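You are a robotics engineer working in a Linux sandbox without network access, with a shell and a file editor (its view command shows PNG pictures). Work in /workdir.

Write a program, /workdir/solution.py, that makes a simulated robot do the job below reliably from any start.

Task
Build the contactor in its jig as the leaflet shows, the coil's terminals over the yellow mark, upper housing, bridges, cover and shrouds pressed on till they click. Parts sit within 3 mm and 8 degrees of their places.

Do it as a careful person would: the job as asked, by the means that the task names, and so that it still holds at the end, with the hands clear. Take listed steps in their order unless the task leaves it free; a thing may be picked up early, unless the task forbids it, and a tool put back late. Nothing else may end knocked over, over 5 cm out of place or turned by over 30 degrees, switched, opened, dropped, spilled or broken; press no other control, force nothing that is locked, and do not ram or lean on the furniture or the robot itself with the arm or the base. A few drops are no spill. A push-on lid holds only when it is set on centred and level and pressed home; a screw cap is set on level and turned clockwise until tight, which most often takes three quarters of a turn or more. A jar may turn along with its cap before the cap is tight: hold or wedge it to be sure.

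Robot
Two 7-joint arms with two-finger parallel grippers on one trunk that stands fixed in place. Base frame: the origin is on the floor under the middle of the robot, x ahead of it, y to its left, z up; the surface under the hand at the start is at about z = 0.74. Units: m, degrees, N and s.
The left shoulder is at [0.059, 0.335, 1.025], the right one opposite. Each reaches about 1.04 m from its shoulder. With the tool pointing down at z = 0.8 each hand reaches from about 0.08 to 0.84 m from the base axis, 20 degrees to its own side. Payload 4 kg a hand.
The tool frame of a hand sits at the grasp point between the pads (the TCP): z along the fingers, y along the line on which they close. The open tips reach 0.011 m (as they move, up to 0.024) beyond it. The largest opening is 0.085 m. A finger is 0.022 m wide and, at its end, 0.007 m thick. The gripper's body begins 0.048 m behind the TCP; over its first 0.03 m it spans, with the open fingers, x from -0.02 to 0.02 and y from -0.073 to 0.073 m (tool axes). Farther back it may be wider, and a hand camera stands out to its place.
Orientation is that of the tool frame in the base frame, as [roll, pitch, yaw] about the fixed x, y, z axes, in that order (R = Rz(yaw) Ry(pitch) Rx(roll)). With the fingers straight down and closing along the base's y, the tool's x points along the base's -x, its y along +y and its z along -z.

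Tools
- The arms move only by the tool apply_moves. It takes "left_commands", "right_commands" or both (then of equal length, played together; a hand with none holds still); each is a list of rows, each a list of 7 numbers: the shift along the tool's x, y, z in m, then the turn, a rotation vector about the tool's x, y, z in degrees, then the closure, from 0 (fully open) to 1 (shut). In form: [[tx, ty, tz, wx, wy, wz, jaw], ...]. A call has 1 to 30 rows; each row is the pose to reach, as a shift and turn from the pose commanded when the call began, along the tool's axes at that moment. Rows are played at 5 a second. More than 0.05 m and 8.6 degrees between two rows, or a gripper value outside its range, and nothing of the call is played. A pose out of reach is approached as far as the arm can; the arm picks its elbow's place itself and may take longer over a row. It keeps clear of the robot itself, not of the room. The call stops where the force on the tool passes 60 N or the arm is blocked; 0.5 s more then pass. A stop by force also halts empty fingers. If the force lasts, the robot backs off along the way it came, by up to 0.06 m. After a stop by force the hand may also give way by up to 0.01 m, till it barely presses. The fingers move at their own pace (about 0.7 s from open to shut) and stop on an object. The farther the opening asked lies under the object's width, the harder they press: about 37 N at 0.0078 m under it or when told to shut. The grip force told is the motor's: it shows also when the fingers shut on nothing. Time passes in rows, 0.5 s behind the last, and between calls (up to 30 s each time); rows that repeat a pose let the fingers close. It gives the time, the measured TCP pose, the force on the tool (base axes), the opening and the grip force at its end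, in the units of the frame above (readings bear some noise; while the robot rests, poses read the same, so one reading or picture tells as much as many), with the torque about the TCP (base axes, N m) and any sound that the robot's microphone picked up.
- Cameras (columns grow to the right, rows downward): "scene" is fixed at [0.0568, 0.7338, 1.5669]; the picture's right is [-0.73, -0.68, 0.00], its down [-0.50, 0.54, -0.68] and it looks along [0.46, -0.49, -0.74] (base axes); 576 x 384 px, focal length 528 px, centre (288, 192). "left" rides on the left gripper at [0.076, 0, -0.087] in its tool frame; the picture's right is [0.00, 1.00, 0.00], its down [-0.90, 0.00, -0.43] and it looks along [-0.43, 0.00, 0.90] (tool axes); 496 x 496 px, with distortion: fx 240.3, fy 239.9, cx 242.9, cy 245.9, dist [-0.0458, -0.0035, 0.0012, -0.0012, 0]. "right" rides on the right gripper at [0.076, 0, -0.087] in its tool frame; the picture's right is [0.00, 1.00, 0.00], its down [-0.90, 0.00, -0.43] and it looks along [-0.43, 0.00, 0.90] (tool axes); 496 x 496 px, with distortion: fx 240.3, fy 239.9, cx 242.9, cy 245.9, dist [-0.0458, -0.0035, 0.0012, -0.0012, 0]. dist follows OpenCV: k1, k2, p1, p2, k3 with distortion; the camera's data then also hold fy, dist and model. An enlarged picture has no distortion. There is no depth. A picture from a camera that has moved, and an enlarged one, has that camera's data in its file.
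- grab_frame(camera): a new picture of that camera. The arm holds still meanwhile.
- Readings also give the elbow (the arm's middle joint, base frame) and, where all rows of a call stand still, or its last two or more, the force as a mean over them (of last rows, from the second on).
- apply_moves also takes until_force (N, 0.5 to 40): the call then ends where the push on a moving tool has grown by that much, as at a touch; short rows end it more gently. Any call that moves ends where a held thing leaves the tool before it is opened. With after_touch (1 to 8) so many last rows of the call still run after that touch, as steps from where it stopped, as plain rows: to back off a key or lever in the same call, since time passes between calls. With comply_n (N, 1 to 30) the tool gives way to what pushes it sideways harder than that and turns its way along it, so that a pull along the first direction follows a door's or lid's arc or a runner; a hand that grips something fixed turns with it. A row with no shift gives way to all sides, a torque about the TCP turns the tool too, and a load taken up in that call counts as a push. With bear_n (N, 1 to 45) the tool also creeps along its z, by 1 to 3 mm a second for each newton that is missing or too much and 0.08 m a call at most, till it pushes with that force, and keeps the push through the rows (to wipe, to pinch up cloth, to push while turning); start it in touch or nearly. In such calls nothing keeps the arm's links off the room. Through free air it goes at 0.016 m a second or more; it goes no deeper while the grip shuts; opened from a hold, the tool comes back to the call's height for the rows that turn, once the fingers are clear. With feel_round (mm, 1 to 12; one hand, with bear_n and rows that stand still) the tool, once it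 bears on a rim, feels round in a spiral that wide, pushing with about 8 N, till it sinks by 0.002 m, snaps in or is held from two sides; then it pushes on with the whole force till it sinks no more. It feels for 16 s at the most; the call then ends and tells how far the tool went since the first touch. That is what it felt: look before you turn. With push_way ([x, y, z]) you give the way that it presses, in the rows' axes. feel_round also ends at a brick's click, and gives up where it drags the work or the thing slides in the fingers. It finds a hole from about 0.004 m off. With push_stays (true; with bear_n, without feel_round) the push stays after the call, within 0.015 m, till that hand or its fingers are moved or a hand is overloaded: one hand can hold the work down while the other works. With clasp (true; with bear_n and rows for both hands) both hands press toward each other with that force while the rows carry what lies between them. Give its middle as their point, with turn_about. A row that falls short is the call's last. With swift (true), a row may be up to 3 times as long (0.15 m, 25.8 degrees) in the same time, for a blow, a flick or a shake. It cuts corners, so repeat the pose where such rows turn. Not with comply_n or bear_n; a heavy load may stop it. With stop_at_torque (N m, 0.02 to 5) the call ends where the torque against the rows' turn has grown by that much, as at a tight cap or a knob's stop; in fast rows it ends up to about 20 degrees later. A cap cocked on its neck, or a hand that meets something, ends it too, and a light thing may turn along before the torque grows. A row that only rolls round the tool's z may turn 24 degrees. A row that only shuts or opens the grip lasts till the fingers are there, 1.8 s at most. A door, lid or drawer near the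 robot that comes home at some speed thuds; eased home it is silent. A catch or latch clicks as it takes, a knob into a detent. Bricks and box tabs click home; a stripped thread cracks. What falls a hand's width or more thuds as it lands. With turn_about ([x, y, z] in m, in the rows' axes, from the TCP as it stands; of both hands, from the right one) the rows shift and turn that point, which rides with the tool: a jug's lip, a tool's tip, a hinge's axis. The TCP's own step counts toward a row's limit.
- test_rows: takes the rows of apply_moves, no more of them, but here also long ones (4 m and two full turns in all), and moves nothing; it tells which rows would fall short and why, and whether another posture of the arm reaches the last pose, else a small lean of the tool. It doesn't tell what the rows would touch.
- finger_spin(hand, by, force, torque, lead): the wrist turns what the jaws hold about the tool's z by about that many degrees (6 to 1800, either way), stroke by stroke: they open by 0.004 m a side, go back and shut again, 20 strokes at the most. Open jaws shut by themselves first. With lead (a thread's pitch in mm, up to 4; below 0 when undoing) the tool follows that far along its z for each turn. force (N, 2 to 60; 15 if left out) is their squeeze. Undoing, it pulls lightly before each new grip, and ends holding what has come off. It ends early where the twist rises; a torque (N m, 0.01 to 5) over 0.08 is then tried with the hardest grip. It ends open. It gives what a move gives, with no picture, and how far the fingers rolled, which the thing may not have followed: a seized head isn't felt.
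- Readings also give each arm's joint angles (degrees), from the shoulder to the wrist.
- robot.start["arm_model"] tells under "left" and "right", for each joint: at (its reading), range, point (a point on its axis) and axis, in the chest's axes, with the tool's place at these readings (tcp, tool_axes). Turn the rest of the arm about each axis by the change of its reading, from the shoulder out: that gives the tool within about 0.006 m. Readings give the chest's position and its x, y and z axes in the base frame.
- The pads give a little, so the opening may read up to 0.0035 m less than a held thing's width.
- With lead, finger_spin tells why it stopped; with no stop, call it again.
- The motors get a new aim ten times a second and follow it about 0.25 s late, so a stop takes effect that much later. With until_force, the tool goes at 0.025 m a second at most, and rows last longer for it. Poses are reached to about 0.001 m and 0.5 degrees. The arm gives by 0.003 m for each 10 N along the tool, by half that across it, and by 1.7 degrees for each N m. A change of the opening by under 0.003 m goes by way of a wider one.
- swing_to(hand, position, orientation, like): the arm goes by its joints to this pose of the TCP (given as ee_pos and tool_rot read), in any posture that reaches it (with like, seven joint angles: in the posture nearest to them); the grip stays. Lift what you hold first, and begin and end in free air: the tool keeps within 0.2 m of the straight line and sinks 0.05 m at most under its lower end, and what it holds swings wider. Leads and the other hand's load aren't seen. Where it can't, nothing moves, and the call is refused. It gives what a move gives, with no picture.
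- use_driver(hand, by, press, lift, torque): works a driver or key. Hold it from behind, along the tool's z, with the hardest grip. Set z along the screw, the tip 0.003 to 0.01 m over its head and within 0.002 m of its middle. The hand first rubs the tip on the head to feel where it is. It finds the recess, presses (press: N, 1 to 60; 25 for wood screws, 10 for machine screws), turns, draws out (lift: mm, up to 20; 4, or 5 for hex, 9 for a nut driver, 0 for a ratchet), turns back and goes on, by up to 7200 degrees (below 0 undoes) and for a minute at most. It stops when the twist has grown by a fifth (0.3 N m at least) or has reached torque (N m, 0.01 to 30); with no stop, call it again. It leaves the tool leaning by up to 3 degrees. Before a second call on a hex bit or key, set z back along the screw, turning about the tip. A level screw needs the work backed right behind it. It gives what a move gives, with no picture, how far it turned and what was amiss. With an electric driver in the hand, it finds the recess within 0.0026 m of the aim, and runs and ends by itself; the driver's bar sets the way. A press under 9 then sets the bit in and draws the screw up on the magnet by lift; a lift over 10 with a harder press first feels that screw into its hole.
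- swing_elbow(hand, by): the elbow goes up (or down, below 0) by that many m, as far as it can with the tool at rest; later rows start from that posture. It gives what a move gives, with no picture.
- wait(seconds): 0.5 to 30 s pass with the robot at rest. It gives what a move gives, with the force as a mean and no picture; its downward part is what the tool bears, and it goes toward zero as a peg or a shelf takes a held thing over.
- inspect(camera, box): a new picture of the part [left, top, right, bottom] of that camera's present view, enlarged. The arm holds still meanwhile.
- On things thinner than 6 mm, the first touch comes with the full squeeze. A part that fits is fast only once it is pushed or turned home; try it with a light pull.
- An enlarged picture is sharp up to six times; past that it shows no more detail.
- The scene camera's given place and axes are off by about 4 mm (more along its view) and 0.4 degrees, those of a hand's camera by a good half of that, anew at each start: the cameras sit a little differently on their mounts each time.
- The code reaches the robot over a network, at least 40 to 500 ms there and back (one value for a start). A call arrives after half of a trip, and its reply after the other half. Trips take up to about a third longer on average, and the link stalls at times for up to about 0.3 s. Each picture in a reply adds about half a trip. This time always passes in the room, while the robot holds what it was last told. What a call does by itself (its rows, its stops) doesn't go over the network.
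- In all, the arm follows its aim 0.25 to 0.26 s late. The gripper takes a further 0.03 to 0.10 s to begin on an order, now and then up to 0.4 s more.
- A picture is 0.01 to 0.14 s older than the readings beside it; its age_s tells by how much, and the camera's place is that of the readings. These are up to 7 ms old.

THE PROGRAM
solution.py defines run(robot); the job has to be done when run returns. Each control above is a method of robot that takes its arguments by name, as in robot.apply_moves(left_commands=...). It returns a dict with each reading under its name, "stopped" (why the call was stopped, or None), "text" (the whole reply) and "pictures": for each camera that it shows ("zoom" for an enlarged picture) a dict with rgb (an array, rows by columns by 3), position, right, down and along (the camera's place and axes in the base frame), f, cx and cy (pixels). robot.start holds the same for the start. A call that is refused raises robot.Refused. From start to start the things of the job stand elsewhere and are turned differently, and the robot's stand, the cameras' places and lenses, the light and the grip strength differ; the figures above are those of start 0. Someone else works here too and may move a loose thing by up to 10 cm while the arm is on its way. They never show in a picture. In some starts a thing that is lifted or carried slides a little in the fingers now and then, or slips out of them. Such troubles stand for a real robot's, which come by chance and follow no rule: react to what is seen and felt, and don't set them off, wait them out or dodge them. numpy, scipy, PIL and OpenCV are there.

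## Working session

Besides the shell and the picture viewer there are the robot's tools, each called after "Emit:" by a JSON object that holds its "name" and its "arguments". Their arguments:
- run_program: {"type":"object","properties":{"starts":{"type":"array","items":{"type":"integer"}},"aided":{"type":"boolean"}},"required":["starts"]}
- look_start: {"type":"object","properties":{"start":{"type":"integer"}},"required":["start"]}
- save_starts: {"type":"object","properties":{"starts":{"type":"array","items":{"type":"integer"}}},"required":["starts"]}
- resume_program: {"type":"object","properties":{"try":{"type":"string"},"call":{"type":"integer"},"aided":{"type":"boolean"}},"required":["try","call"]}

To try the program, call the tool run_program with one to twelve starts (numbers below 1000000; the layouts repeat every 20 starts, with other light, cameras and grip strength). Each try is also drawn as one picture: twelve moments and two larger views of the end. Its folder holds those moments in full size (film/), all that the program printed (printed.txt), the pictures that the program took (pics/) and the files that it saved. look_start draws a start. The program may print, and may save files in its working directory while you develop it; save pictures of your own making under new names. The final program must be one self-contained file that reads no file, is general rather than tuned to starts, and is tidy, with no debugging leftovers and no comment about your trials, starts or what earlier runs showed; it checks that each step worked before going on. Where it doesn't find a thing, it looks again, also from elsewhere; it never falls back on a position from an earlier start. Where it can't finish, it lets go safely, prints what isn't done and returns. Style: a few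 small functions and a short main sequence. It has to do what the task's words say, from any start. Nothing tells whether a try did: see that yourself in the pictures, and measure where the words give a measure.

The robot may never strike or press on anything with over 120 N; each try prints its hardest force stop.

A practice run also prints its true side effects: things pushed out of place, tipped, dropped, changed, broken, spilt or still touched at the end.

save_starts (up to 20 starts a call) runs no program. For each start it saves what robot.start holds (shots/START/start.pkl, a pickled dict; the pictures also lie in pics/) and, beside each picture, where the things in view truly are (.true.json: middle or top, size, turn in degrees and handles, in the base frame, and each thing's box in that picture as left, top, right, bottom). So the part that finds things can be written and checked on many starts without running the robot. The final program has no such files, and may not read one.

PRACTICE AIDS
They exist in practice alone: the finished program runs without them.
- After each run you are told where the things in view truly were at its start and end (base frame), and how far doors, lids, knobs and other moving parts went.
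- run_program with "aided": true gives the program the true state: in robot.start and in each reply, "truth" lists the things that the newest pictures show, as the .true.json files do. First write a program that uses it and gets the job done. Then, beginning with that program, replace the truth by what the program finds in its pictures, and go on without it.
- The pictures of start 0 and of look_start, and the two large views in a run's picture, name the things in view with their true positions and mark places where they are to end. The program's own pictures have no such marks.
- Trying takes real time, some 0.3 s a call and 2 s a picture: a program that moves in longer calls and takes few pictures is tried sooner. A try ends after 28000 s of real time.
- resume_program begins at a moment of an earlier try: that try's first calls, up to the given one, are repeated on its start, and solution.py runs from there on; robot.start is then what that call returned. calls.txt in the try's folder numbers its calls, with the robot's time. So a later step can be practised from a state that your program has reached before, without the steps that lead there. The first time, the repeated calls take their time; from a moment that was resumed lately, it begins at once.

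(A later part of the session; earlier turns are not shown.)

```bash
cd /workdir; cat src/f_plan.py src/g_job.py dev/main.py
```

```text
# ------------------------------------------------------------------ grasps

# For each part, the axes along which the fingers may close, each with the box that they then pinch.
GRIPS = {
    "core": [(1, (-6.7, 6.7, -6.7, 6.7, 0, 29.5)), (0, (-25.8, 25.8, -6.7, 6.7, 0, 29.5))],
    "bobbin": [(1, (-13.2, 13.2, -23.1, 21, 17, 29.8)), (0, (-17.9, 17.9, -16.9, 16.9, 0, 29.8))],
    "spring": [(1, (-5, 5, -12.4, 12.4, 0, 12)), (2, (-12.4, 12.4, -12.4, 12.4, 0, 12))],
    "armature": [(1, (-4.5, 4.5, -21.8, 21.8, 31.6, 45.3)), (0, (-4.5, 4.5, -4.8, 4.8, 31.6, 45.3)),
                 (0, (-25.6, 25.6, -6.5, 6.5, 0.3, 26.6))],
    "housing": [(1, (-44, 44, -28, 28, 0, 37.2))],
    "contact": [(1, (-6.8, 6.8, -5.9, 5.9, 0, 14.4)), (0, (-6.8, 6.8, -5.9, 5.9, 0, 14.4))],
    "bridge": [(1, (-6, 6, -6, 6, 0, 13.2)), (0, (-6, 6, -6, 6, 0, 13.2))],
    "cover": [(1, (-26.3, 26.3, -27.8, 27.8, 0, 21.8)), (0, (-26.3, 26.3, -27.8, 27.8, 0, 21.8))],
    "shroud": [(1, (-8, 8, -27.9, 27.9, 13, 22.7)), (0, (-8, 8, -27.9, 27.9, 18.4, 22.7))],
}
GAP, RELEASE = 11, 5


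class Grasp:
    """A way to turn the tool against a part, and the places on its faces where the fingers may then pinch it."""

    def __init__(self, name, axis, box, sign, pitch):
        box, across = np.reshape(box, (3, 2)), sign * np.eye(3)[axis]
        along = twist([0, 0, 0, *across * pitch])[:3, :3] @ (-UP if axis < 2 else np.eye(3)[0])
        self.name, self.width = name, np.ptp(box[axis])
        self.centre = frame(*box.mean(1))
        self.centre[:3, :3] = np.c_[np.cross(across, along), across, along]
        self.face = carry(inv(self.centre), lattice(box, np.where(across, 1e4, 1)))

    @cached_property
    def holds(self):
        """Tool poses in the part's axes that pinch nothing else of it, and a cost for each."""
        x, _, z = self.face.T
        tips = lattice((-12, 12, 0, 0, z.min() + 4, min(z.max() + 2, z.min() + 25)), (3, 1, 1.2))
        area = ((abs(x - tips[:, :1]) < 10.5) & (z < tips[:, 2:] - 1)).sum(1) / 2.3
        poses = np.array([self.centre @ frame(*tip - UP * tip_reach(self.width)) for tip in tips])
        inside = depth_in(carry(poses, hand_points(self.width + 3)).reshape(-1, 3), SHAPES[self.name].hull)
        good = (area > 25) & (inside.reshape(len(poses), -1).max(1) < -0.6)
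        return poses[good], 600 / area[good] + 0.5 * abs(tips[good, 0])

    def crowding(self, pose, gap, things):
        """A cost for each hold, by the room that the open and the shut hand have with the part at a pose."""
        points = np.vstack([hand_points(self.width + gap), lattice(finger_boxes(self.width)[0], 4),
                            lattice(finger_boxes(self.width)[1], 4)])
        room = clearance(carry(pose @ self.holds[0], points), things, 4)
        return np.where(room > 0.6, 9 / np.maximum(room, 0.6) - 2.25, np.inf)


@cache
def grasps(name):
    return [Grasp(name, axis, box, sign, pitch) for axis, box in GRIPS[name]
            for sign in (1, -1) for pitch in np.arange(0, 360, 7.5)]


class Move:
    """A hand takes a part, seen as lying at the start, by a hold and sets it at a goal."""

    def __init__(self, hand, grasp, hold, start, goal, cost):
        self.hand, self.grasp, self.hold, self.start, self.goal, self.cost = hand, grasp, hold, start, goal, cost


def alike(name, pose):
    """The poses in which a part looks the same."""
    return [pose @ frame(yaw=yaw) for yaw in np.arange(0, 360, 360 / SHAPES[name].turns)]


def effort(hand, pose, grasp, lean):
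    """A cost for the arm's posture with a part at a pose; infinite where the tool leans by more than so much."""
    at = pose @ grasp.centre @ frame(z=-20)
    if angle(at[:3, 2], -UP) > lean or abs(at[2, 1]) > 0.55:
        return np.inf
    return max(hand.strain(at), hand.strain(shifted(at, 55 * UP))) + angle(at[:3, 2], -UP) / 5 + 20 * abs(at[2, 1])


def plan(hands, part, goals, lean, things):
    """The cheapest move of a part to one of the goals, given as (cost, pose); or None."""
    options = []
    for hand, start, grasp in product(hands, alike(part.name, part.pose)[:6], grasps(part.name)):
        first = effort(hand, start, grasp, 56)
        if first < np.inf and len(grasp.holds[0]):
            options += [(first + extra + effort(hand, goal, grasp, lean), hand, start, grasp, goal) for extra, goal in goals]
    best, at_start = None, {}
    for cost, hand, start, grasp, goal in sorted(options, key=lambda option: option[0])[:400]:
        if cost + grasp.holds[1].min() >= (best.cost if best else np.inf):
            continue
        key = start.tobytes(), grasp
        if key not in at_start:
            at_start[key] = grasp.holds[1] + grasp.crowding(start, GAP, things)
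        if cost + at_start[key].min() < (best.cost if best else np.inf):
            costs = cost + at_start[key] + grasp.crowding(goal, RELEASE, things)
            if costs.min() < (best.cost if best else np.inf):
                best = Move(hand, grasp, grasp.holds[0][costs.argmin()], start, goal, costs.min())
    return best


# ------------------------------------------------------------------ handling

def screens_of(things):
    return [(thing.shape.boxes, thing.pose) for thing in things]


def fingers(hand):
    return [(finger_boxes(hand.width), hand.pose)]


def between_pads(held, grasp):
    """A part's pose in the tool's axes, once the pads have turned it square and pushed it to their middle."""
    pinched = held @ grasp.centre
    square = twist([0, 0, 0, *turning(pinched[:3, 1], np.eye(3)[1])]) @ pinched
    return put(square, pinched[:3, 3] * [1, 0, 1]) @ inv(grasp.centre)


def aside(view, a, b):
    """How far apart two things' middles are across a view."""
    return norm(np.cross(a.middle - b.middle, unit(a.middle - view.camera[:3, 3])))


def let_go(hand, gap=RELEASE):
    """Open the fingers a little and draw them back."""
    hand.set_opening(hand.width + gap)
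    hand.load = NOTHING
    hand.slide(hand.pose @ frame(z=-40))


def holding(move):
    return len(move.hand.load) > 0 and move.hand.width > move.grasp.width - 4


def pick(bench, part, move):
    """Take a part and lift it."""
    hand, at = bench.use(move.hand), move.start @ move.hold
    top = carry(inv(move.hold), part.shape.corners)[:, 2].min()
    hand.opening = min(FULL, move.grasp.width + GAP)
    hand.travel(at @ frame(z=top - tip_reach(hand.opening) - 14), bench.things())
    view = hand.picture_of(part.middle, part.shape.radius + 8)
    seen = judged([view], part.name, move.start, screens=fingers(hand))
    note("last look", seen.score, aside(view, seen, part))
    if seen.score < 0.3 or aside(view, seen, part) > 2:
        raise Trouble("the %s is no longer where it was" % part.name)
    if not hand.slide(at, 6, until_force=6)["stopped"]:
        hand.settle(at, 0.6)
    move.held = between_pads(inv(hand.pose) @ move.start, move.grasp)
    if norm(between(at, hand.pose)[:3]) < 3:
        hand.set_opening(0)
    note("picked", hand.width, move.grasp.width, hand.force, between(at, hand.pose))
    if abs(hand.width - move.grasp.width) > 3.5:
        let_go(hand, GAP * (hand.width < move.grasp.width + GAP - 2))
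        raise Trouble("the fingers missed the %s" % part.name)
    bench.loose.remove(part)
    hand.load = carry(move.held, lattice(part.shape.bounds, 8))
    hand.slide(shifted(hand.pose, 24 * UP), 12)


def check_grip(move):
    """Make sure that the part is still held, and see whether it has slid in the fingers."""
    hand, expected = move.hand, Thing(move.grasp.name, move.hand.pose @ move.held)
    if not holding(move):
        raise Trouble("the %s has slipped out" % expected.name)
    view = hand.picture_of(expected.middle, expected.shape.radius + 12)
    LOG[-1].update(held=move.held.tolist(), name=expected.name)
    across = move.held[1, :3]
    turns = np.array([nudged(expected.shape, expected.pose, [0, 0, 0, *across * a]) for a in range(-42, 43, 6)])
    shifts = lattice((-9, 9, 0, 0, -9, 12), 1.5) @ hand.pose[:3, :3].T
    starts = [expected.pose] + [pose for _, pose in best_poses([view], expected.shape, turns, shifts, 1, 2)]
    fits = [judged([view], expected.name, pose, screens=fingers(hand), stiffness=confined(across)) for pose in starts]
    seen = fits[0] if fits[0].score > ranked(fits)[0].score - 0.05 else ranked(fits)[0]
    turned = norm(between(expected.pose, seen.pose)[3:])
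    note("in hand", hand.width, [f.score for f in fits], aside(view, seen, expected), turned, (seen.middle - expected.middle) @ hand.pose[:3, :3])
    if aside(view, seen, expected) > 1.4 or turned > 6 - expected.shape.radius / 15:
        note("SLID")
        move.held = inv(hand.pose) @ seen.pose


def set_down(bench, move):
    """Set the held part down at the move's goal."""
    hand = move.hand
    hand.travel(shifted(move.goal, 20 * UP) @ inv(move.held), bench.things())
    check_grip(move)
    hand.slide(shifted(move.goal, 12 * UP) @ inv(move.held))
    hand.slide(shifted(hand.pose, -24 * UP), 2, until_force=3)
    note("set down", between(move.goal, hand.pose @ move.held), hand.force)
    bench.loose.append(Thing(move.grasp.name, hand.pose @ move.held, 1))
    bench.loose[-1].tipped = bench.loose[-1].tilt > 10
    let_go(hand, GAP)


def lower(move, height, force, nudge=(0, 0)):
    """Lower the held part toward a height over its seat till it meets a force; gives the height that it is at."""
    hand = move.hand
    hand.slide(shifted(move.goal, height * UP) @ inv(move.held) @ frame(*nudge), 3, until_force=force)
    return (hand.pose @ move.held - move.goal)[2, 3]


def insert(bench, move, depth, clicks):
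    """Feel the held part into its seat and, if it clicks, press it home."""
    hand = move.hand
    hand.travel(shifted(move.goal, (depth + 12) * UP) @ inv(move.held), bench.things())
    hand.clicked = False
    for nudge in (0, 0), (1, 0), (-1, 0), (0, 1), (0, -1), (2, 0), (-2, 0):
        check_grip(move)
        hand.settle(shifted(move.goal, (depth + 2) * UP) @ inv(move.held) @ frame(*nudge), 0.3)
        height = lower(move, -4, 5, nudge)
        note("down", nudge, between(move.goal, hand.pose @ move.held), hand.force, hand.clicked)
        for force in (12, 22, 34):
            if clicks and not hand.clicked and height < 3:
                height = lower(move, -force, force, nudge)
                note("press", force, between(move.goal, hand.pose @ move.held), hand.force, hand.clicked)
        if hand.clicked if clicks else height < 1.7:
            return let_go(hand)
        hand.slide(shifted(hand.pose, (depth + 6 - height) * UP), 10)
    raise Trouble("the %s does not go in" % move.grasp.name)


def rests(bench, hand, part):
    """Ways to set a part down on a clear spot of a mat, upright or on the way there, as (cost, pose)."""
    spots = np.vstack([carry(mat.pose, lattice((-75, 75, -90, 95, 8, 8), 15)) for mat in bench.furniture[1:]])
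    room = -np.max([thing.depth_of(spots) for thing in bench.things(but=part) if thing.name != "mat"], axis=0)
    far = np.maximum(norm(spots - hand.shoulder, axis=1), 620) + norm(spots - bench.built[0].middle, axis=1) / 4
    far += norm(spots - part.middle, axis=1) / 4
    spot = spots[np.argmin(far / 5 - np.minimum(room, 70 + part.shape.radius))]
    tips = [frame(), frame(roll=20), frame(roll=-20), frame(pitch=20), frame(pitch=-20)]
    faces = [frame(), frame(roll=90), frame(roll=-90), frame(pitch=-90)] if part.tilt > 40 else [frame()]
    goals = []
    for face, tip, yaw in product(faces, tips if part.tilt > 25 else tips[:1], range(0, 360, 20)):
        pose = frame(yaw=yaw) @ tip @ face
        lowest = carry(pose, part.shape.corners)[:, 2].min()
        cost = angle(tip[:3, 2], UP) / 2 + (face[2, 2] < 0.5) * (60 + angle(pose[:3, 2], hand.shoulder - spot) / 4)
        goals.append((cost, shifted(pose, spot - [*carry(pose, [part.shape.middle])[0, :2], lowest])))
    return goals


def recover(bench, move):
    """After a mishap, set down what the hand still holds, or note where it lost the part."""
    hand, part = move.hand, Thing(move.grasp.name, move.hand.pose @ move.held)
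    if holding(move):
        hand.slide(shifted(hand.pose, 40 * UP), 15)
        goals = rests(bench, hand, part)
        move.goal = min(goals, key=lambda goal: goal[0] + effort(hand, goal[1], move.grasp, 56))[1]
        return set_down(bench, move)
    let_go(hand, move.grasp.width)
    bench.loose.append(Thing(part.name, put(part.pose, [*part.pose[:2, 3], TABLE])))


# ------------------------------------------------------------------ the job

# The leaflet's steps: the part, what it sits on and where, how far it slides in, and whether it clicks.
STEPS = [("core", "base", frame(z=5.2), 45, False),
         ("bobbin", "core", frame(z=9.9), 21, False),
         ("spring", "bobbin", frame(z=29.9), 3, False),
         ("armature", "bobbin", frame(z=23.9), 18, False),
         ("housing", "base", frame(z=46), 46, True),
         *(("contact", "housing", frame(35 * side, y, 30.4, 90 + 90 * side), 6, False)
           for y in (-17, 17, 0) for side in (1, -1)),
         *(("bridge", "armature", frame(0, y, 45.3), 8, True) for y in (-17, 17, 0)),
         ("cover", "housing", frame(z=37.2), 15, True),
         *(("shroud", "housing", frame(35.3 * side, 0, 30.4), 12, True) for side in (1, -1))]


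def seat_on(bench, name, place):
    """A place on a built part, by where the last look at the jig shows that part."""
    host = next(thing for thing in bench.built if thing.name == name)
    if name != "base":
        seen = judged(bench.last_look, name, host.pose, CLOSE[2:], screens_of(bench.built), confined(UP))
        note("host", name, seen.score, between(host.pose, seen.pose))
        if norm(between(host.pose, seen.pose)) < 4:
            host.pose = seen.pose
    return host.pose @ place


def check_seat(bench, hand, name, seat):
    """Look whether the part sits in its place; if not, it counts as loose again."""
    part = Thing(name, seat)
    bench.built.append(part)
    bench.last_look = bench.look_at(hand, carry(bench.built[0].pose, [UP * (part.middle[2] - TABLE - 5)])[0], 56)
    seen = judged(bench.last_look, name, seat, screens=screens_of(bench.built[:-1]))
    LOG[-1].update(seat=seat.tolist(), name=name)
    note("placed", seen.score, between(seat, seen.pose))
    if not hand.clicked and (seen.score < 0.3 or norm(seen.middle - part.middle) > 2.6 or seen.tilt > 7):
        bench.loose.append(bench.built.pop())
        part.score, part.floor = 1, seat[2, 3]
        raise Trouble("the %s does not sit in its place" % name)


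def install(bench, name, host, place, depth, clicks):
    """Fetch a part and fit it; where one grasp can't do both, the part is set down in between."""
    seat = seat_on(bench, host, place)
    for _ in range(9):
        move = None
        try:
            part, hand = bench.locate(name)
            direct = plan([hand], part, [(0, goal) for goal in alike(name, seat)], 25, bench.things(but=part))
            move = direct or plan([hand], part, rests(bench, hand, part), 42, bench.things(but=part))
            note("plan", bool(direct), move and (move.hand.side, move.cost, move.grasp.width, carry(move.hold, [UP * tip_reach(move.grasp.width)]), angle(move.hold[:3, 2], -UP), angle(move.goal[:3, 2], UP)))
            if move is None:
                raise Trouble("there is no room to grasp the %s" % name)
            pick(bench, part, move)
            if direct:
                insert(bench, move, depth, clicks)
                return check_seat(bench, move.hand, name, seat)
            set_down(bench, move)
        except Trouble as trouble:
            print("Trying again:", trouble)
            if move and len(move.hand.load):
                recover(bench, move)
    raise Trouble("the %s could not be fitted" % name)


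def prepare(bench):
    tiles, wide = bench.survey()
    bench.find_furniture(tiles, wide)
    for hand in bench.hands[::-1]:
        bench.calibrate(bench.use(hand), tiles)
    bench.find_parts(tiles, KIT, WHOLE_TABLE)


import json,time,pickle,os
np.set_printoptions(precision=1,suppress=True,linewidth=200)
LOG=[];TAG=[0];_vi=View.__init__
def _v(s,hand,pic):
    _vi(s,hand,pic);LOG.append(dict(tag=TAG[0],side=hand.side,tool=hand.pose.tolist(),mount=hand.mount.tolist(),width=hand.width,white=hand.white.tolist()))
View.__init__=_v
Thing.__repr__=lambda t:f"<{t.name} {t.score:.2f} ({t.middle[0]:.1f} {t.middle[1]:.1f} {t.middle[2]:.1f}) yaw {bearing(t.pose[:3,0]):.1f} tilt {t.tilt:.1f}>"
def _f(x):
    if isinstance(x,(float,np.floating)): return f'{x:.2f}'
    if isinstance(x,(tuple,list)): return '('+' '.join(map(_f,x))+')'
    return str(x).replace('\n',' ')
NOTES=open('notes.txt','w')
def note(*a): print(f'#{len(LOG)}',*map(_f,a),flush=True,file=NOTES)
_pr=print
def print(*a,**k):
    if 'file' not in k: _pr(*a,file=NOTES,flush=True);_pr(f'step {TAG[0]} #{len(LOG)}',*a)
    else: _pr(*a,**k)
def dump(B,k,clock):
    T=lambda L:[(t.name,t.pose,t.score) for t in L]
    pickle.dump(dict(k=k,hands=[{a:b for a,b in vars(h).items() if a!='robot'} for h in B.hands],f=T(B.furniture),b=T(B.built),l=T(B.loose),v=[(v.hand.side,{a:b for a,b in vars(v).items() if a not in('hand','memo')}) for v in B.last_look]),open(f'state{k}.pkl','wb'))
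    note(f'== step {k} at clock {clock}')
def run(robot):
    k0=0;clock=[0];_rd=Hand.read
    def rd(s,r): clock[0]=r.get('clock');return _rd(s,r)
    Hand.read=rd
    if robot.start['clock']>1:
        S=pickle.load(open(RESUME,'rb'));B=Bench.__new__(Bench);B.hands=[]
        for d in S['hands']:
            h=Hand.__new__(Hand);vars(h).update(d);h.robot=robot;B.hands.append(h)
        B.furniture,B.built,B.loose=([Thing(*t) for t in S[x]] for x in 'fbl');k0=S['k'];B.misses=[];B.last_look=[]
        for side,d in S['v']:
            v=View.__new__(View);vars(v).update(d);v.memo={};v.hand=B.hands[side=='right'];B.last_look.append(v)
    else: B=Bench(robot)
    try:
        if robot.start['clock']<=1:
            TAG[0]='survey';prepare(B);note(B.built,[between(MOUNT,h.mount) for h in B.hands],[(p.name,p.score) for p in B.loose])
        for k in range(k0,min(LAST,len(STEPS))):
            dump(B,k,clock[0]);TAG[0]=k;install(B,*STEPS[k])
        dump(B,k+1,clock[0])
        for h in B.hands: h.park(B.things())
    finally:
        json.dump(dict(log=LOG),open('log.json','w'))
```

```bash
cd /workdir; ls runs/012_start0 | head -50; cat runs/012_start0/notes.txt | head -150
```

```text
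calls.txt
film
film.png
log.json
notes.txt
pics
printed.txt
solution.py
state0.pkl
state1.pkl
state10.pkl
state11.pkl
state12.pkl
state13.pkl
state14.pkl
state2.pkl
state3.pkl
state4.pkl
state5.pkl
state6.pkl
state7.pkl
state8.pkl
state9.pkl
#30 (<base 0.62 (589.9 125.0 769.7) yaw -90.0 tilt 0.0>) ([-1.   2.4  1.4  0.   0.1  0.2] [ 0.1  1.   2.6 -0.1  0.  -0.2]) ((armature 0.52) (bobbin 0.52) (cover 0.63) (housing 0.55) (bridge 0.72) (bridge 0.70) (bridge 0.64) (contact 0.64) (contact 0.64) (contact 0.63) (contact 0.60) (contact 0.59) (contact 0.58) (spring 0.61) (shroud 0.78) (shroud 0.74) (core 0.62))
#30 == step 0 at clock 107.4
#32 close <core 0.62 (689.5 265.9 758.4) yaw 169.1 tilt 1.3> <core 0.44 (689.0 265.9 762.7) yaw 169.6 tilt 0.0>
#32 plan True (left 2.19 13.40 [[0. 0. 8.]] 0.00 0.00)
#33 last look 0.53 0.36
#33 picked 14.10 13.40 [-0.4  0.4  0.3] [ 0.8 -0.1  0.6 -0.   0.  -0. ]
#34 in hand 14.10 (0.56 0.41 0.34) 0.58 1.51 [ 0.8  0.  -2.1]
#34 down (0 0) [ 0.3 -0.2  0.5  0.2 -0.2 -0. ] [-0.4  0.1  0.8] False
#36 placed 0.52 [ 0.  -0.1 -0.5 -0.9 -0.  -0. ]
#36 == step 1 at clock 171.5
#36 host core 0.49 [ 0.   0.1 -0.  -0.  -0.   0.2]
#38 close <bobbin 0.52 (406.6 173.0 758.6) yaw -58.9 tilt 1.5> <bobbin 0.55 (406.4 173.4 756.0) yaw -58.5 tilt 0.0>
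#38 plan True (left 5.28 44.10 [[-1.2 -1.1 14.6]] 7.50 0.00)
#39 last look 0.53 0.36
#39 picked 44.80 44.10 [0.3 0.3 0.1] [-0.   0.3  0.2  0.2 -0.  -0.1]
#40 in hand 44.80 (0.53 0.48 0.29) 0.37 0.03 [ 1.  -0.  -2.1]
#40 down (0 0) [ 0.1  0.6 -0.2  0.1  0.   0.1] [ 0.1 -0.4  0.5] False
#42 placed 0.54 [ 0.2  0.7  0.2  0.6 -0.2  0. ]
#42 == step 2 at clock 204.8
#42 host bobbin 0.51 [ 0.   0.1  0.  -0.  -0.   0.2]
#44 close <spring 0.61 (571.8 586.1 746.7) yaw 13.6 tilt 2.5> <spring 0.54 (572.2 586.3 746.0) yaw 17.0 tilt 0.0>
#44 plan True (left 10.09 24.80 [[0.  0.  4.7]] 0.00 0.00)
#45 last look 0.58 0.13
#45 picked 24.80 24.80 [0.5 0.1 0.2] [ 0.4 -0.2 -0.7 -0.  -0.2 -0.1]
#46 in hand 24.80 (0.60 0.53 0.54) 0.01 0.84 [-0.7 -0.   1. ]
#46 down (0 0) [-0.1 -0.   0.3  0.1 -0.3  0.3] [-0.9  0.2  0.4] False
#48 placed 0.63 [0.  0.2 0.9 0.6 0.1 0.8]
#48 == step 3 at clock 240.9
#48 host bobbin 0.44 [ 0.1  0.2  0.   0.  -0.  -0.3]
#50 close <armature 0.52 (364.4 345.2 772.6) yaw 38.8 tilt 2.1> <armature 0.47 (364.3 345.8 766.0) yaw 39.7 tilt 0.0>
#50 plan True (left 9.51 43.60 [[ 1.2  0.  29.2]] 7.50 0.00)
#51 last look 0.52 0.50
#51 picked 45.80 43.60 [0.  0.1 0.7] [-0.3 -0.5 -0.8 -0.  -0.1 -0.1]
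#52 in hand 45.80 (0.55 0.54 0.42) 0.02 4.44 [ 0.4  0.  -0.5]
#52 SLID
#52 down (0 0) [-1.2 -0.6  1.   0.4 -0.1  0.2] [-0.1  1.5  0.1] False
#54 placed 0.52 [ 1.1  0.5 -1.1  0.9 -0.9  0.4]
#54 == step 4 at clock 278.1
#56 close <housing 0.55 (572.8 277.8 773.6) yaw 143.2 tilt 11.4> <housing 0.59 (573.9 275.3 768.6) yaw -39.0 tilt 0.0>
#56 plan True (left 1.31 56.00 [[ 0.   0.  12.2]] 0.00 0.00)
#57 last look 0.54 0.53
#57 picked 55.90 56.00 [-0.2 -0.2  0.1] [ 0.7 -0.1 -1.2 -0.1  0.2  0.1]
#58 in hand 55.90 (0.51 0.35 0.21) 0.38 0.02 [-0.4  0.   1.2]
#58 down (0 0) [ 0.4 -0.1  0.2 -0.1 -0.  -0. ] [ 0.3  1.4 -0.4] True
#60 placed 0.51 [ 0.1  0.  -0.6  0.1 -0.   0.1]
#60 == step 5 at clock 313.7
#60 host housing 0.48 [ 0.2 -0.  -0.   0.  -0.   0.1]
#62 close <contact 0.59 (497.1 181.4 753.1) yaw -51.1 tilt 93.8> <contact 0.54 (497.1 182.1 747.2) yaw -40.9 tilt 0.0>
#62 plan True (left 14.62 11.80 [[-3.   0.   9.3]] 0.00 0.00)
#63 last look 0.48 0.49
#63 picked 12.70 11.80 [ 0.  -0.5 -0.3] [-0.1 -0.3 -0.3  0.2  0.3 -0.2]
#64 in hand 12.70 (0.54 0.55 0.44) 0.10 2.74 [-0.9 -0.   1.8]
#64 down (0 0) [ 0.3  0.2 -0.2 -0.1  0.3  0.1] [-0.1 -0.9  0.5] False
#66 placed 0.59 [-0.3  0.4 -1.1  2.5  1.5  0.5]
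#66 == step 6 at clock 349.0
#66 host housing 0.51 [-0.1  0.1 -0.   0.   0.  -0.1]
#68 close <contact 0.63 (697.2 51.0 750.3) yaw -138.8 tilt 3.5> <contact 0.45 (697.1 50.8 747.2) yaw -137.5 tilt 0.0>
#68 plan True (left 14.32 11.80 [[-3.   0.   9.3]] 0.00 0.00)
#69 last look 0.50 0.26
#69 picked 13.10 11.80 [-0.6  0.2 -0.2] [ 0.2  1.  -0.5  0.1  0.2 -0.1]
#70 in hand 13.10 (0.50 0.38 0.35) 0.30 1.72 [-0.1  0.  -0.4]
#70 down (0 0) [ 1.  -0.3 -0.6 -0.1 -0.1 -0.1] [-0.3  0.4  1.6] False
#72 placed 0.54 [ 0.4 -0.6 -0.9 -3.  -1.4  0.4]
#72 == step 7 at clock 377.8
#72 host housing 0.49 [-0.  -0.2 -0.  -0.   0.   0. ]
#74 close <contact 0.58 (431.2 6.0 761.0) yaw -97.8 tilt 83.7> <contact 0.49 (431.9 5.7 755.0) yaw -110.6 tilt 90.0>
#74 plan False (left 36.81 11.80 [[2.9 0.  5.9]] 45.00 20.00)
#75 last look 0.55 0.37
#75 picked 12.60 11.80 [0.2 0.  0.1] [-0.2 -0.1  0.  -0.1  0.  -0. ]
#76 in hand 12.60 (0.46 0.37 0.30) 0.10 8.43 [-3.3  0.   4.7]
#76 SLID
#76 set down [-2.2 -0.2 -6.7  0.1  0.4  0.1] [0.3 0.6 0.7]
#78 close <contact 1.00 (472.4 -90.4 752.8) yaw 80.1 tilt 19.6> <contact 0.54 (472.5 -89.9 755.2) yaw 80.8 tilt 0.0>
#78 plan True (right 16.86 11.80 [[-3.   0.   9.3]] 0.00 0.00)
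#79 last look 0.54 0.41
#79 picked 13.30 11.80 [-0.1 -0.7  1.7] [ 0.4 -0.2 -0.8  0.   0.1 -0.1]
#80 in hand 13.30 (0.54 0.53 0.42) 0.48 6.85 [ 0.4 -0.  -1.7]
#80 SLID
#80 down (0 0) [-0.4 -0.1  5.3 -0.   0.2  0. ] [ 0.  -0.2  0.7] False
#81 in hand 12.80 (0.57 0.50 0.59) 0.42 2.21 [-1.2 -0.   3. ]
#81 down (1 0) [ 0.1  0.2  5.4  0.2 -0.  -0.2] [ 0.1 -1.1  1.2] False
#82 in hand 12.80 (0.58 0.46 0.58) 0.39 2.81 [-1.3  0.   3. ]
#82 down (-1 0) [-1.1 -0.3  5.3  0.1 -0.1  0.3] [0.2 0.3 0.4] False
#83 in hand 12.80 (0.59 0.46 0.58) 0.42 2.17 [-1.3  0.   3.1]
#83 down (0 1) [-0.1 -0.7  5.3 -0.1 -0.1  0.1] [-0.4  0.1  0.4] False
#84 in hand 12.80 (0.58 0.55 0.52) 0.42 2.19 [-1.3 -0.   3.1]
#84 down (0 -1) [-0.4  0.6  5.3  0.2 -0.  -0.3] [ 0.3 -0.3  1.6] False
#85 in hand 12.80 (0.58 0.47 0.58) 0.42 2.28 [-1.3 -0.   3.1]
#85 down (2 0) [ 1.9 -0.6  5.5 -0.2  0.1 -0.1] [ 0.3 -0.6  0.8] False
#86 in hand 12.80 (0.58 0.46 0.57) 0.43 2.00 [-1.2 -0.   2.9]
#86 down (-2 0) [-1.6  0.1  5.3  0.2 -0.   0.2] [0.4 0.6 0.8] False
Trying again: the contact does not go in
#87 in hand 12.80 (0.60 0.58 0.49) 0.99 1.13 [-1.3  0.   4.3]
#87 set down [ 1.  -0.1  5.7  0.1 -0.2 -0.4] [ 0.2 -0.9  0.9]
#89 close <contact 1.00 (487.3 -90.5 760.9) yaw 19.6 tilt 0.3> <contact 0.47 (488.5 -90.4 755.2) yaw 20.2 tilt 0.0>
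#89 plan True (right 16.86 11.80 [[-3.   0.   9.3]] 0.00 0.00)
#90 last look 0.59 0.69
#90 picked 12.70 11.80 [-0.2 -0.7  0.1] [-0.3 -0.2  0.2 -0.2  0.  -0.1]
#91 in hand 12.70 (0.60 0.47 0.53) 0.29 2.52 [-1.5 -0.   2.1]
#91 down (0 0) [ 0.2 -0.2 -0.2  0.3 -0.2  0.1] [-1.1  0.   1. ] False
#93 placed 0.58 [-0.2 -0.   0.4  0.8  1.6 -1.6]
#93 == step 8 at clock 556.3
#93 host housing 0.53 [ 0.2 -0.1 -0.   0.  -0.  -0.4]
#95 close <contact 0.64 (651.6 -214.1 749.7) yaw 14.9 tilt 83.2> <contact 0.50 (652.3 -216.1 755.2) yaw 14.6 tilt 0.0>
#95 plan True (right 26.24 13.60 [[ 0.  -0.9 10.4]] 15.00 0.00)
#96 last look 0.51 0.04
#96 picked 13.90 13.60 [-0.4  0.1  0.2] [ 0.1 -0.1 -0.3 -0.1  0.2 -0. ]
#97 in hand 13.90 (0.42 0.40 0.43) 0.18 4.11 [-1.6  0.   2.5]
#97 down (0 0) [-0.   0.4 -0.2  0.4  0.1  0.1] [0.  0.  2.9] False
#99 placed 0.60 [ 0.5  0.7 -0.6 -1.2 -2.3 -0.2]
#99 == step 9 at clock 594.1
#99 host housing 0.52 [ 0. -0. -0.  0. -0.  0.]
#101 close <contact 0.60 (388.5 -222.8 755.6) yaw 19.1 tilt 75.6> <contact 0.49 (388.2 -221.8 747.2) yaw 19.5 tilt 0.0>
#101 plan True (right 42.36 13.60 [[ 0.  -4.1 13. ]] 22.50 0.00)
#102 last look 0.56 0.72
#102 picked 14.10 13.60 [ 0.3  0.6 -1.4] [0.  0.  0.7 0.  0.1 0. ]
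Trying again: the right hand did not get there (stopped in row 10 (right hand): the held thing left the tool; the commanded pose is now the measured one)
#105 close <contact 0.49 (392.3 -195.9 760.0) yaw 74.6 tilt 101.6> <contact 0.47 (384.3 -205.2 747.2) yaw -148.6 tilt 0.0>
#105 plan True (right 41.24 13.60 [[ 0.  -4.1 13. ]] 22.50 0.00)
#106 last look 0.58 0.13
#106 picked 13.90 13.60 [-0.6  0.4 -0.3] [-0.7  0.2 -0.3  0.1 -0.   0.3]
#107 in hand 13.90 (0.55 0.55 0.54) 0.35 0.36 [ 0.1 -0.  -0.9]
#107 down (0 0) [-0.3 -0.6 -0.8 -0.1 -0.1 -0.2] [-0.8 -1.2  3.7] False
#109 placed 0.64 [-0.5  0.5 -0.1  3.2  2.7 -0.2]
#109 == step 10 at clock 670.9
#109 host housing 0.50 [-0.2  0.  -0.   0.   0.   0. ]
#111 close <contact 0.64 (516.7 -325.2 748.7) yaw -39.3 tilt 85.1> <contact 0.52 (516.3 -324.4 747.2) yaw -36.4 tilt 0.0>
#111 plan True (right 46.67 13.60 [[ 0.   4.1 13. ]] 22.50 0.00)
#112 last look 0.54 0.30
#112 picked 14.20 13.60 [0.8 0.2 1.8] [ 0.2 -0.9  0.6  0.4  0.1  0. ]
#113 in hand 14.20 (0.51 0.51 0.47) 0.43 1.79 [0.  0.  0.7]
#113 down (0 0) [-0.4  0.3  0.3 -0.1  0.1 -0.2] [-0.2  0.   0.7] False
#115 placed 0.65 [-0.5 -0.4 -1.1 -1.8 -0.1 -0.1]
#115 == step 11 at clock 723.0
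#115 host armature 0.41 [ 0.3 -0.5  0.  -0.  -0.   0. ]
#117 close <bridge 0.70 (461.0 108.0 750.8) yaw 11.6 tilt 2.6> <bridge 0.57 (459.5 107.5 746.6) yaw 12.2 tilt 0.0>
#117 plan True (left 8.81 12.00 [[0.  0.  5.8]] 0.00 0.00)
#118 last look 0.68 0.39
#118 picked 11.90 12.00 [0.5 0.2 0.5] [ 0.3 -0.5  0.1 -0.2  0.2  0. ]
#119 in hand 11.90 (0.24 0.09 0.12) 0.82 2.16 [-1.4  0.   0.6]
#119 down (0 0) [ 0.1 -0.6 -0.8  0.  -0.2  0.2] [-0.9  0.7  4.5] True
#121 placed 0.66 [-0.5  0.2  0.4  0.2  0.6  0.1]
#121 == step 12 at clock 768.8
#121 host armature 0.33 [-0.  -0.   0.   0.  -0.  -1.1]
#123 close <bridge 0.64 (534.5 -8.6 755.0) yaw -35.6 tilt 18.5> <bridge 0.63 (535.6 -6.8 751.9) yaw -35.7 tilt 15.1>
#123 plan True (right 20.07 12.00 [[0.  0.2 5.3]] 7.50 0.00)
#124 last look 0.63 0.20
#124 picked 11.80 12.00 [0.  0.7 0.6] [-0.1  0.   0.   0.2  0.2 -0.1]
#125 in hand 11.80 (0.15 0.28 0.21) 10.94 22.74 [7.5 0.  9. ]
#125 SLID
```

```bash
cd /workdir; cat runs/012_start2/notes.txt; cat dev/off.py; cat callof.py; cat dev/mont.py
```

```text
#30 (<base 0.61 (540.1 75.2 769.7) yaw -90.2 tilt 0.0>) ([ 1.5  3.  -3.2 -0.1 -0.3  0.2] [-2.5  0.3 -1.4 -0.1  0.1  0.3]) ((armature 0.55) (bobbin 0.56) (cover 0.58) (housing 0.54) (bridge 0.72) (bridge 0.71) (bridge 0.66) (contact 0.69) (contact 0.66) (contact 0.63) (contact 0.62) (contact 0.60) (contact 0.56) (spring 0.73) (shroud 0.79) (shroud 0.68) (core 0.54))
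#30 == step 0 at clock 112.8
#32 close <core 0.54 (399.1 103.0 757.1) yaw 127.0 tilt 2.7> <core 0.48 (399.6 102.5 754.7) yaw -53.9 tilt 0.0>
#32 plan True (left 4.99 13.40 [[0. 0. 8.]] 0.00 0.00)
#33 last look 0.50 0.54
#33 picked 14.00 13.40 [ 0.1 -0.5  0.4] [ 0.2  0.5  0.3  0.3 -0.  -0. ]
#34 in hand 14.00 (0.56 0.44 0.42) 0.62 1.12 [-0.1  0.  -1. ]
#34 down (0 0) [-0.4  0.6 -0.1  0.  -0.   0.4] [-0.7 -0.6 -0.5] False
#36 placed 0.51 [-0.5 -0.4 -0.1 -1.6  0.1 -0.1]
#36 == step 1 at clock 173.1
#36 host core 0.51 [-0.5 -0.2 -0.  -0.   0.  -0.2]
#38 close <bobbin 0.56 (644.5 476.4 758.4) yaw -100.7 tilt 1.8> <bobbin 0.55 (644.6 476.6 756.8) yaw -101.3 tilt 1.6>
#38 plan True (left 4.05 44.10 [[ 0.  -1.1 15. ]] 0.00 0.00)
#39 last look 0.59 0.17
#39 picked 44.70 44.10 [-0.8  0.2  1.2] [-0.2  0.3  0.3  0.   0.   0.1]
#40 in hand 44.70 (0.54 0.50 0.45) 0.03 1.36 [ 1.  -0.  -1.5]
#40 down (0 0) [-0.2  0.9  1.2  0.2  0.1 -0. ] [0.  0.1 0.7] False
#42 placed 0.48 [ 0.3  0.7  1.   0.2 -0.6  0. ]
#42 == step 2 at clock 209.3
#42 host bobbin 0.45 [ 0.2  0.5  0.  -0.   0.   0.2]
#44 close <spring 0.73 (478.5 319.8 748.2) yaw 15.3 tilt 0.9> <spring 0.61 (479.6 319.4 754.0) yaw 4.5 tilt 0.0>
#44 plan True (left 12.43 24.80 [[0.  0.  4.7]] 0.00 0.00)
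#45 last look 0.63 0.54
#45 picked 25.10 24.80 [ 0.   0.7 -0.8] [ 0.3  0.6 -0.4  0.2  0.4 -0.1]
#46 in hand 25.10 (0.60 0.54 0.57) 0.26 3.05 [-1.2  0.   1.3]
#46 down (0 0) [ 0.6  0.  -0.2 -0.  -0.   0.1] [-1.6  0.4 -0.6] False
#48 placed 0.62 [ 0.3  0.7  1.4 -0.2  0.7 -2.9]
#48 == step 3 at clock 242.6
#48 host bobbin 0.46 [-0.1  0.2  0.  -0.   0.  -0.1]
#50 close <armature 0.55 (376.8 302.2 778.8) yaw -55.4 tilt 4.1> <armature 0.50 (376.4 302.0 774.0) yaw -53.5 tilt 0.0>
#50 plan True (left 8.56 43.60 [[-1.2  0.  29.2]] 7.50 0.00)
#51 last look 0.46 0.46
#51 picked 46.10 43.60 [ 0.8  0.4 -0.1] [ 0.4 -0.  -0.2 -0.   0.1 -0.1]
#52 in hand 45.60 (0.47 0.44 0.44) 0.33 1.40 [-1.1 -0.   1. ]
#52 down (0 0) [ 0.2 -0.2  1.4 -0.1 -0.5 -0.4] [-0.8 -0.3  1. ] False
#54 placed 0.49 [ 1.1  1.2  0.1  0.9 -0.3 -0.5]
#54 == step 4 at clock 277.1
#56 close <housing 0.54 (639.5 369.6 773.5) yaw -95.8 tilt 9.7> <housing 0.61 (634.1 369.1 766.4) yaw 85.8 tilt 14.1>
#56 plan True (left 9.00 56.00 [[ 0.   0.  12.2]] 0.00 0.00)
#57 last look 0.55 0.47
#57 picked 56.00 56.00 [-0.2 -0.5  0. ] [-0.2 -0.1 -1.  -0.   0.1  0.2]
#58 in hand 56.00 (0.49 0.32 0.35) 0.20 0.01 [-0.8  0.   0.8]
#58 down (0 0) [ 0.1 -0.1  0.2  0.3  0.   0. ] [ 1.5 -1.2  1. ] True
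#60 placed 0.53 [-0.9  0.1 -0.8  0.   0.1  0.2]
#60 == step 5 at clock 320.4
#60 host housing 0.49 [-0.3  0.  -0.  -0.  -0.   0.4]
#62 close <contact 0.62 (633.6 81.4 759.9) yaw -170.0 tilt 82.9> <contact 0.51 (630.5 75.8 748.3) yaw -121.1 tilt 1.8>
#62 plan True (left 27.25 11.80 [[-1.1  0.   9.9]] 22.50 0.00)
#63 last look 0.51 0.40
#63 picked 13.00 11.80 [-0.2 -0.5  0.5] [ 0.1 -0.4  0.4  0.1 -0.4 -0.1]
#64 in hand 13.00 (0.58 0.59 0.35) 1.11 4.34 [-0.5  0.  -1.3]
#64 down (0 0) [ 0.3 -0.5  0.6  0.  -0.1  0.2] [-0.4 -1.1  1.1] False
#66 placed 0.54 [-0.  -0.8  0.5 -3.8  2.7  3.1]
#66 == step 6 at clock 363.7
#66 host housing 0.48 [ 0.1 -0.2 -0.  -0.   0.  -0.3]
#68 close <contact 0.66 (559.4 197.4 756.0) yaw -69.3 tilt 168.7> <contact 0.50 (558.3 198.1 755.2) yaw -69.4 tilt 0.0>
#68 plan True (left 12.09 11.80 [[-3.   0.   9.3]] 0.00 0.00)
#69 last look 0.52 0.88
#69 picked 13.00 11.80 [-0.5  0.  -0.2] [-0.9  1.  -0.9  0.2  0.1 -0.1]
#70 in hand 13.00 (0.56 0.56 0.42) 0.66 0.41 [-0.3 -0.  -0.8]
#70 down (0 0) [ 0.2  1.   3.5  0.3 -0.2  0.2] [-0.8 -0.5 -0.6] False
#71 in hand 13.00 (0.56 0.56 0.42) 0.66 0.41 [-0.4 -0.  -0.6]
#71 down (1 0) [ 1.5  0.2  2.4  0.2 -0.2 -0. ] [ 0.1 -0.2  0.1] False
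#72 in hand 12.70 (0.55 0.55 0.40) 0.64 0.07 [-0.6  0.  -0.2]
#72 down (-1 0) [-1.3 -0.   2.5 -0.2  0.1 -0. ] [-1.7 -0.5  1.3] False
#73 in hand 12.70 (0.56 0.55 0.40) 0.65 0.29 [-0.6  0.  -0.2]
#73 down (0 1) [-0.4 -0.4 -0.3 -0.2  0.1  0.1] [-1.4 -0.5  0.5] False
#75 placed 0.55 [-0.5 -0.5 -0.6 -2.3 -0.3 -0.5]
#75 == step 7 at clock 416.1
#75 host housing 0.51 [ 0.2  0.3 -0.   0.   0.   0.4]
#77 close <contact 0.56 (407.5 -27.2 757.8) yaw 177.6 tilt 159.7> <contact 0.49 (409.4 -25.1 747.2) yaw 166.9 tilt 0.0>
#77 plan True (right 15.27 13.60 [[0. 6. 7.]] 0.00 0.00)
#78 last look 0.53 0.30
#78 picked 13.90 13.60 [-0.4  0.3 -0.1] [-1.3  0.1 -0.9  0.1  0.   0.1]
#79 in hand 13.90 (0.45 0.45 0.45) 0.14 3.79 [-1.8 -0.   2.9]
#79 down (0 0) [ 0.2 -0.4  0.  -0.   0.  -0.1] [-0.6  0.1  0.8] False
#81 placed 0.63 [-0.1 -0.3  0.2  1.   2.7  0.1]
#81 == step 8 at clock 454.6
#81 host housing 0.54 [ 0.   0.1 -0.   0.  -0.   0.1]
#83 close <contact 0.69 (631.8 -222.4 754.0) yaw 108.3 tilt 168.9> <contact 0.49 (632.3 -220.7 755.2) yaw 107.7 tilt 0.0>
#83 plan True (right 12.09 11.80 [[-3.   0.   9.3]] 0.00 0.00)
#84 last look 0.51 0.44
#84 picked 12.90 11.80 [ 0.4 -0.5 -0.9] [-0.2  0.   0.6  0.  -0.   0.1]
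#85 in hand 12.90 (0.54 0.44 0.42) 0.39 2.35 [-1.1 -0.   0.8]
#85 down (0 0) [ 0.1  0.8 -0.   0.1  0.1 -0.1] [-1.3 -0.7  4.3] False
#87 placed 0.57 [ 0.2  1.1  0.2  5.  -0.4 -2. ]
#87 == step 9 at clock 491.4
#87 host housing 0.45 [-0.  -0.4 -0.  -0.   0.   0.2]
#89 close <contact 0.63 (549.7 -264.9 760.9) yaw -92.1 tilt 82.6> <contact 0.46 (555.4 -270.8 755.2) yaw -51.7 tilt 0.0>
#89 plan True (right 40.05 13.60 [[ 0.  -4.1 13. ]] 22.50 0.00)
#90 last look 0.60 0.65
#90 picked 14.30 13.60 [ 0.2 -0.2  1.1] [-0.3 -0.   0.6  0.1  0.2  0. ]
#91 in hand 14.30 (0.49 0.49 0.50) 1.24 0.27 [-1.6 -0.   0.2]
#91 down (0 0) [-0.1  0.5 -1.1  0.1  0.2  0.1] [0. 0. 2.] False
#93 placed 0.59 [0.3 0.3 0.3 1.2 1.1 0.8]
#93 == step 10 at clock 535.2
#93 host housing 0.44 [-0.1  0.3 -0.   0.   0.  -0.1]
#95 close <contact 0.60 (691.1 -262.3 758.0) yaw -110.1 tilt 28.6> <contact 0.53 (689.8 -263.6 747.2) yaw -108.5 tilt 0.0>
#95 plan True (right 42.90 13.60 [[ 0.   4.1 13. ]] 22.50 0.00)
#96 last look 0.49 0.42
#96 picked 14.00 13.60 [ 0.  -0.6  1.3] [ 0.1  0.  -0.1  0.2 -0.3 -0. ]
#97 in hand 14.00 (0.36 0.44 0.31) 13.84 46.48 [10.  -0.  10.4]
#97 SLID
#97 down (0 0) [-0.   2.3  6.4  8.8  0.   0. ] [ 0.2 -0.4  0.2] False
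#98 in hand 14.00 (0.22 0.43 0.38) 5.38 31.98 [-5.6 -0.  -1.1]
#98 SLID
#98 down (1 0) [ 1.2 -0.8 15.  40.3  0.3 -0.2] [ 0.9  0.8 -0.9] False
#99 in hand 14.00 (0.51 0.45 0.33) 0.40 4.90 [-1.2 -0.   1.2]
#99 SLID
#99 down (-1 0) [ 1.1 -2.9 11.3 44.7  0.5 -0.2] [ 0.5 -0.9  0.5] False
#100 in hand 14.00 (0.49 0.50 0.31) 0.49 0.20 [ 0.7 -0.  -0.1]
#100 down (0 1) [ 0.9 -3.7 11.8 44.3  0.6 -0.2] [ 0.3  0.  -0.5] False
#101 in hand 14.00 (0.43 0.35 0.30) 0.33 3.63 [ 1.2 -0.  -1.4]
#101 down (0 -1) [ 2.3 -4.4 11.1 43.8  0.9 -0.4] [ 0.5 -0.5 -0.3] False
#102 in hand 14.00 (0.36 0.35 0.27) 0.86 0.14 [ 1.9 -0.  -1.5]
#102 down (2 0) [ 3.3 -6.2 11.2 43.4  1.  -0.3] [ 0.5  0.8 -0.8] False
#103 in hand 14.00 (0.32 0.28 0.26) 1.45 0.57 [ 3.2 -0.  -2.6]
#103 SLID
#103 down (-2 0) [ 3.4 -2.3 13.5 43.9  1.  -0.4] [ 0.8 -0.3 -0.1] False
Trying again: the contact does not go in
"""offline harness"""
import sys,pickle,time;sys.path.insert(0,'/workdir/dev')
import tools,json,glob
from types import SimpleNamespace as NS
for f in ('a_geom','b_shapes','c_vision','d_hand','e_bench'): exec(compile(open(f'/workdir/src/{f}.py').read(),f,'exec'))
np.set_printoptions(precision=2,suppress=True,linewidth=170)
NAME={'magnet core':'core','blue bobbin':'bobbin','return spring':'spring','red armature':'armature','fixed contact':'contact','upper housing':'housing','contact bridge':'bridge','arc cover':'cover','terminal shroud':'shroud','lower housing':'base'}
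def loadrun(run):
    run='/workdir/runs/'+run;L=json.load(open(run+'/log.json'));H={}
    for side in('left','right'):
        px=tools.load(f'{run}/pics/000_{side}.png')['rgb'].reshape(-1,3) if glob.glob(f'{run}/pics/000_{side}.png') else tools.load(f"/workdir/shots/{run.split('start')[1]}/pics/000_{side}.png")['rgb'].reshape(-1,3)
        H[side]=NS(side=side,mount=MOUNT.copy(),white=np.median(px[px[:,1]>=np.percentile(px[:,1],60)],axis=0))
    V=[]
    for l,f in zip(L['log'],sorted(glob.glob(run+'/pics/*zoom.png'),key=lambda f:int(f.split('/')[-1].split('_')[0]))):
        h=H[l['side']];h.pose=np.array(l['tool']);v=View(h,tools.load(f));v.tag=l['tag'];v.file=f;V.append(v)
    return V,[(NAME[t['name']],np.array(t['centre'])*1000,t) for t in L.get('true',[]) if t['name'] in NAME],H
def draw(v,items,gamma=.7,k=1,r=10):
    im=(255*(v.rgb/255.)**gamma).astype(np.uint8);im=cv2.resize(im,None,fx=k,fy=k,interpolation=cv2.INTER_CUBIC)
    for it in items:
        sh,ps=it[:2];M=inv(v.camera)@ps;q=v.pixels(carry(M,sh.edges[~hidden(sh.edges,inv(M)[:3,3],sh.boxes)]))
        for p in q[(abs(q)<3000).all(1)]: cv2.circle(im,tuple(int(c) for c in ((p+.5)*k-.5)*16),r,(0,255,0),-1,cv2.LINE_AA,4)
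        if len(it)>2 and len(q): cv2.putText(im,it[2],tuple(int(np.clip(c*k,-999,3000)) for c in q.min(0)),0,.45,(255,0,255),1)
    return im
def show(ps,sh=None):
    c=ps[:3,3] if sh is None else carry(ps,[sh.middle])[0]
    return f"{c[0]:.1f} {c[1]:.1f} {c[2]:.1f} yaw {bearing(ps[:3,0]):.1f} tilt {angle(ps[:3,2],UP):.1f}"

def showt(t): return f"{t.name} {t.score:.2f} ({t.middle[0]:.1f} {t.middle[1]:.1f} {t.middle[2]:.1f}) yaw {bearing(t.pose[:3,0]):.1f} tilt {t.tilt:.1f}"
def prepared(run,verbose=False):
    V,T,H=loadrun(run);f=f'/workdir/runs/{run}/jig.pkl'
    try: ps=pickle.load(open(f,'rb'))
    except Exception:
        ps=scan([v for v in V if v.tag=='survey' and v.f>250],'base',lattice((400,720,-280,280,TABLE,TABLE),40),0,3)[0].pose;pickle.dump(ps,open(f,'wb'))
    for s,h in H.items():
        h.jig=calibrate(h,[v for v in V if v.hand is h and (v.tag=='cal' or v.tag=='survey' and v.f>250 and v.off_middle([ps[:3,3]])<.9)],Thing('base',ps))
        if verbose: print(s,showt(h.jig),between(MOUNT,h.mount))
    G={}
    for v in V:
        if isinstance(v.tag,list): G.setdefault((v.tag[0],tuple(v.tag[1])),[]).append(v)
    return V,T,H,G
import sys,re
run,k=sys.argv[1:3]
t=float(re.search(r'== step %s at clock ([\d.]+)'%k,open(f'/workdir/runs/{run}/notes.txt').read()).group(1))
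L=[l.split() for l in open(f'/workdir/runs/{run}/calls.txt') if l[0].isdigit()]
print([l for l in L if abs(float(l[1])-t)<2.5], t)
import sys,glob
from PIL import Image,ImageDraw
def mont(files,out,cols=4,rot=0,size=None):
    ims=[Image.open(f).convert('RGB').rotate(rot) for f in files]
    w,h=size or ims[0].size
    W=Image.new('RGB',(w*cols,h*((len(ims)+cols-1)//cols)))
    for i,(m,f) in enumerate(zip(ims,files)):
        m=m.resize((w,h),Image.LANCZOS);ImageDraw.Draw(m).text((3,3),f.split('/')[-1][:-4],fill=(255,0,255))
        W.paste(m,(w*(i%cols),h*(i//cols)))
    W.save(out)
if __name__=='__main__':
    out,cols,rot,size=sys.argv[1:5]
    mont(sys.argv[5:],out,int(cols),int(rot),(int(size),)*2 if int(size) else None)
```

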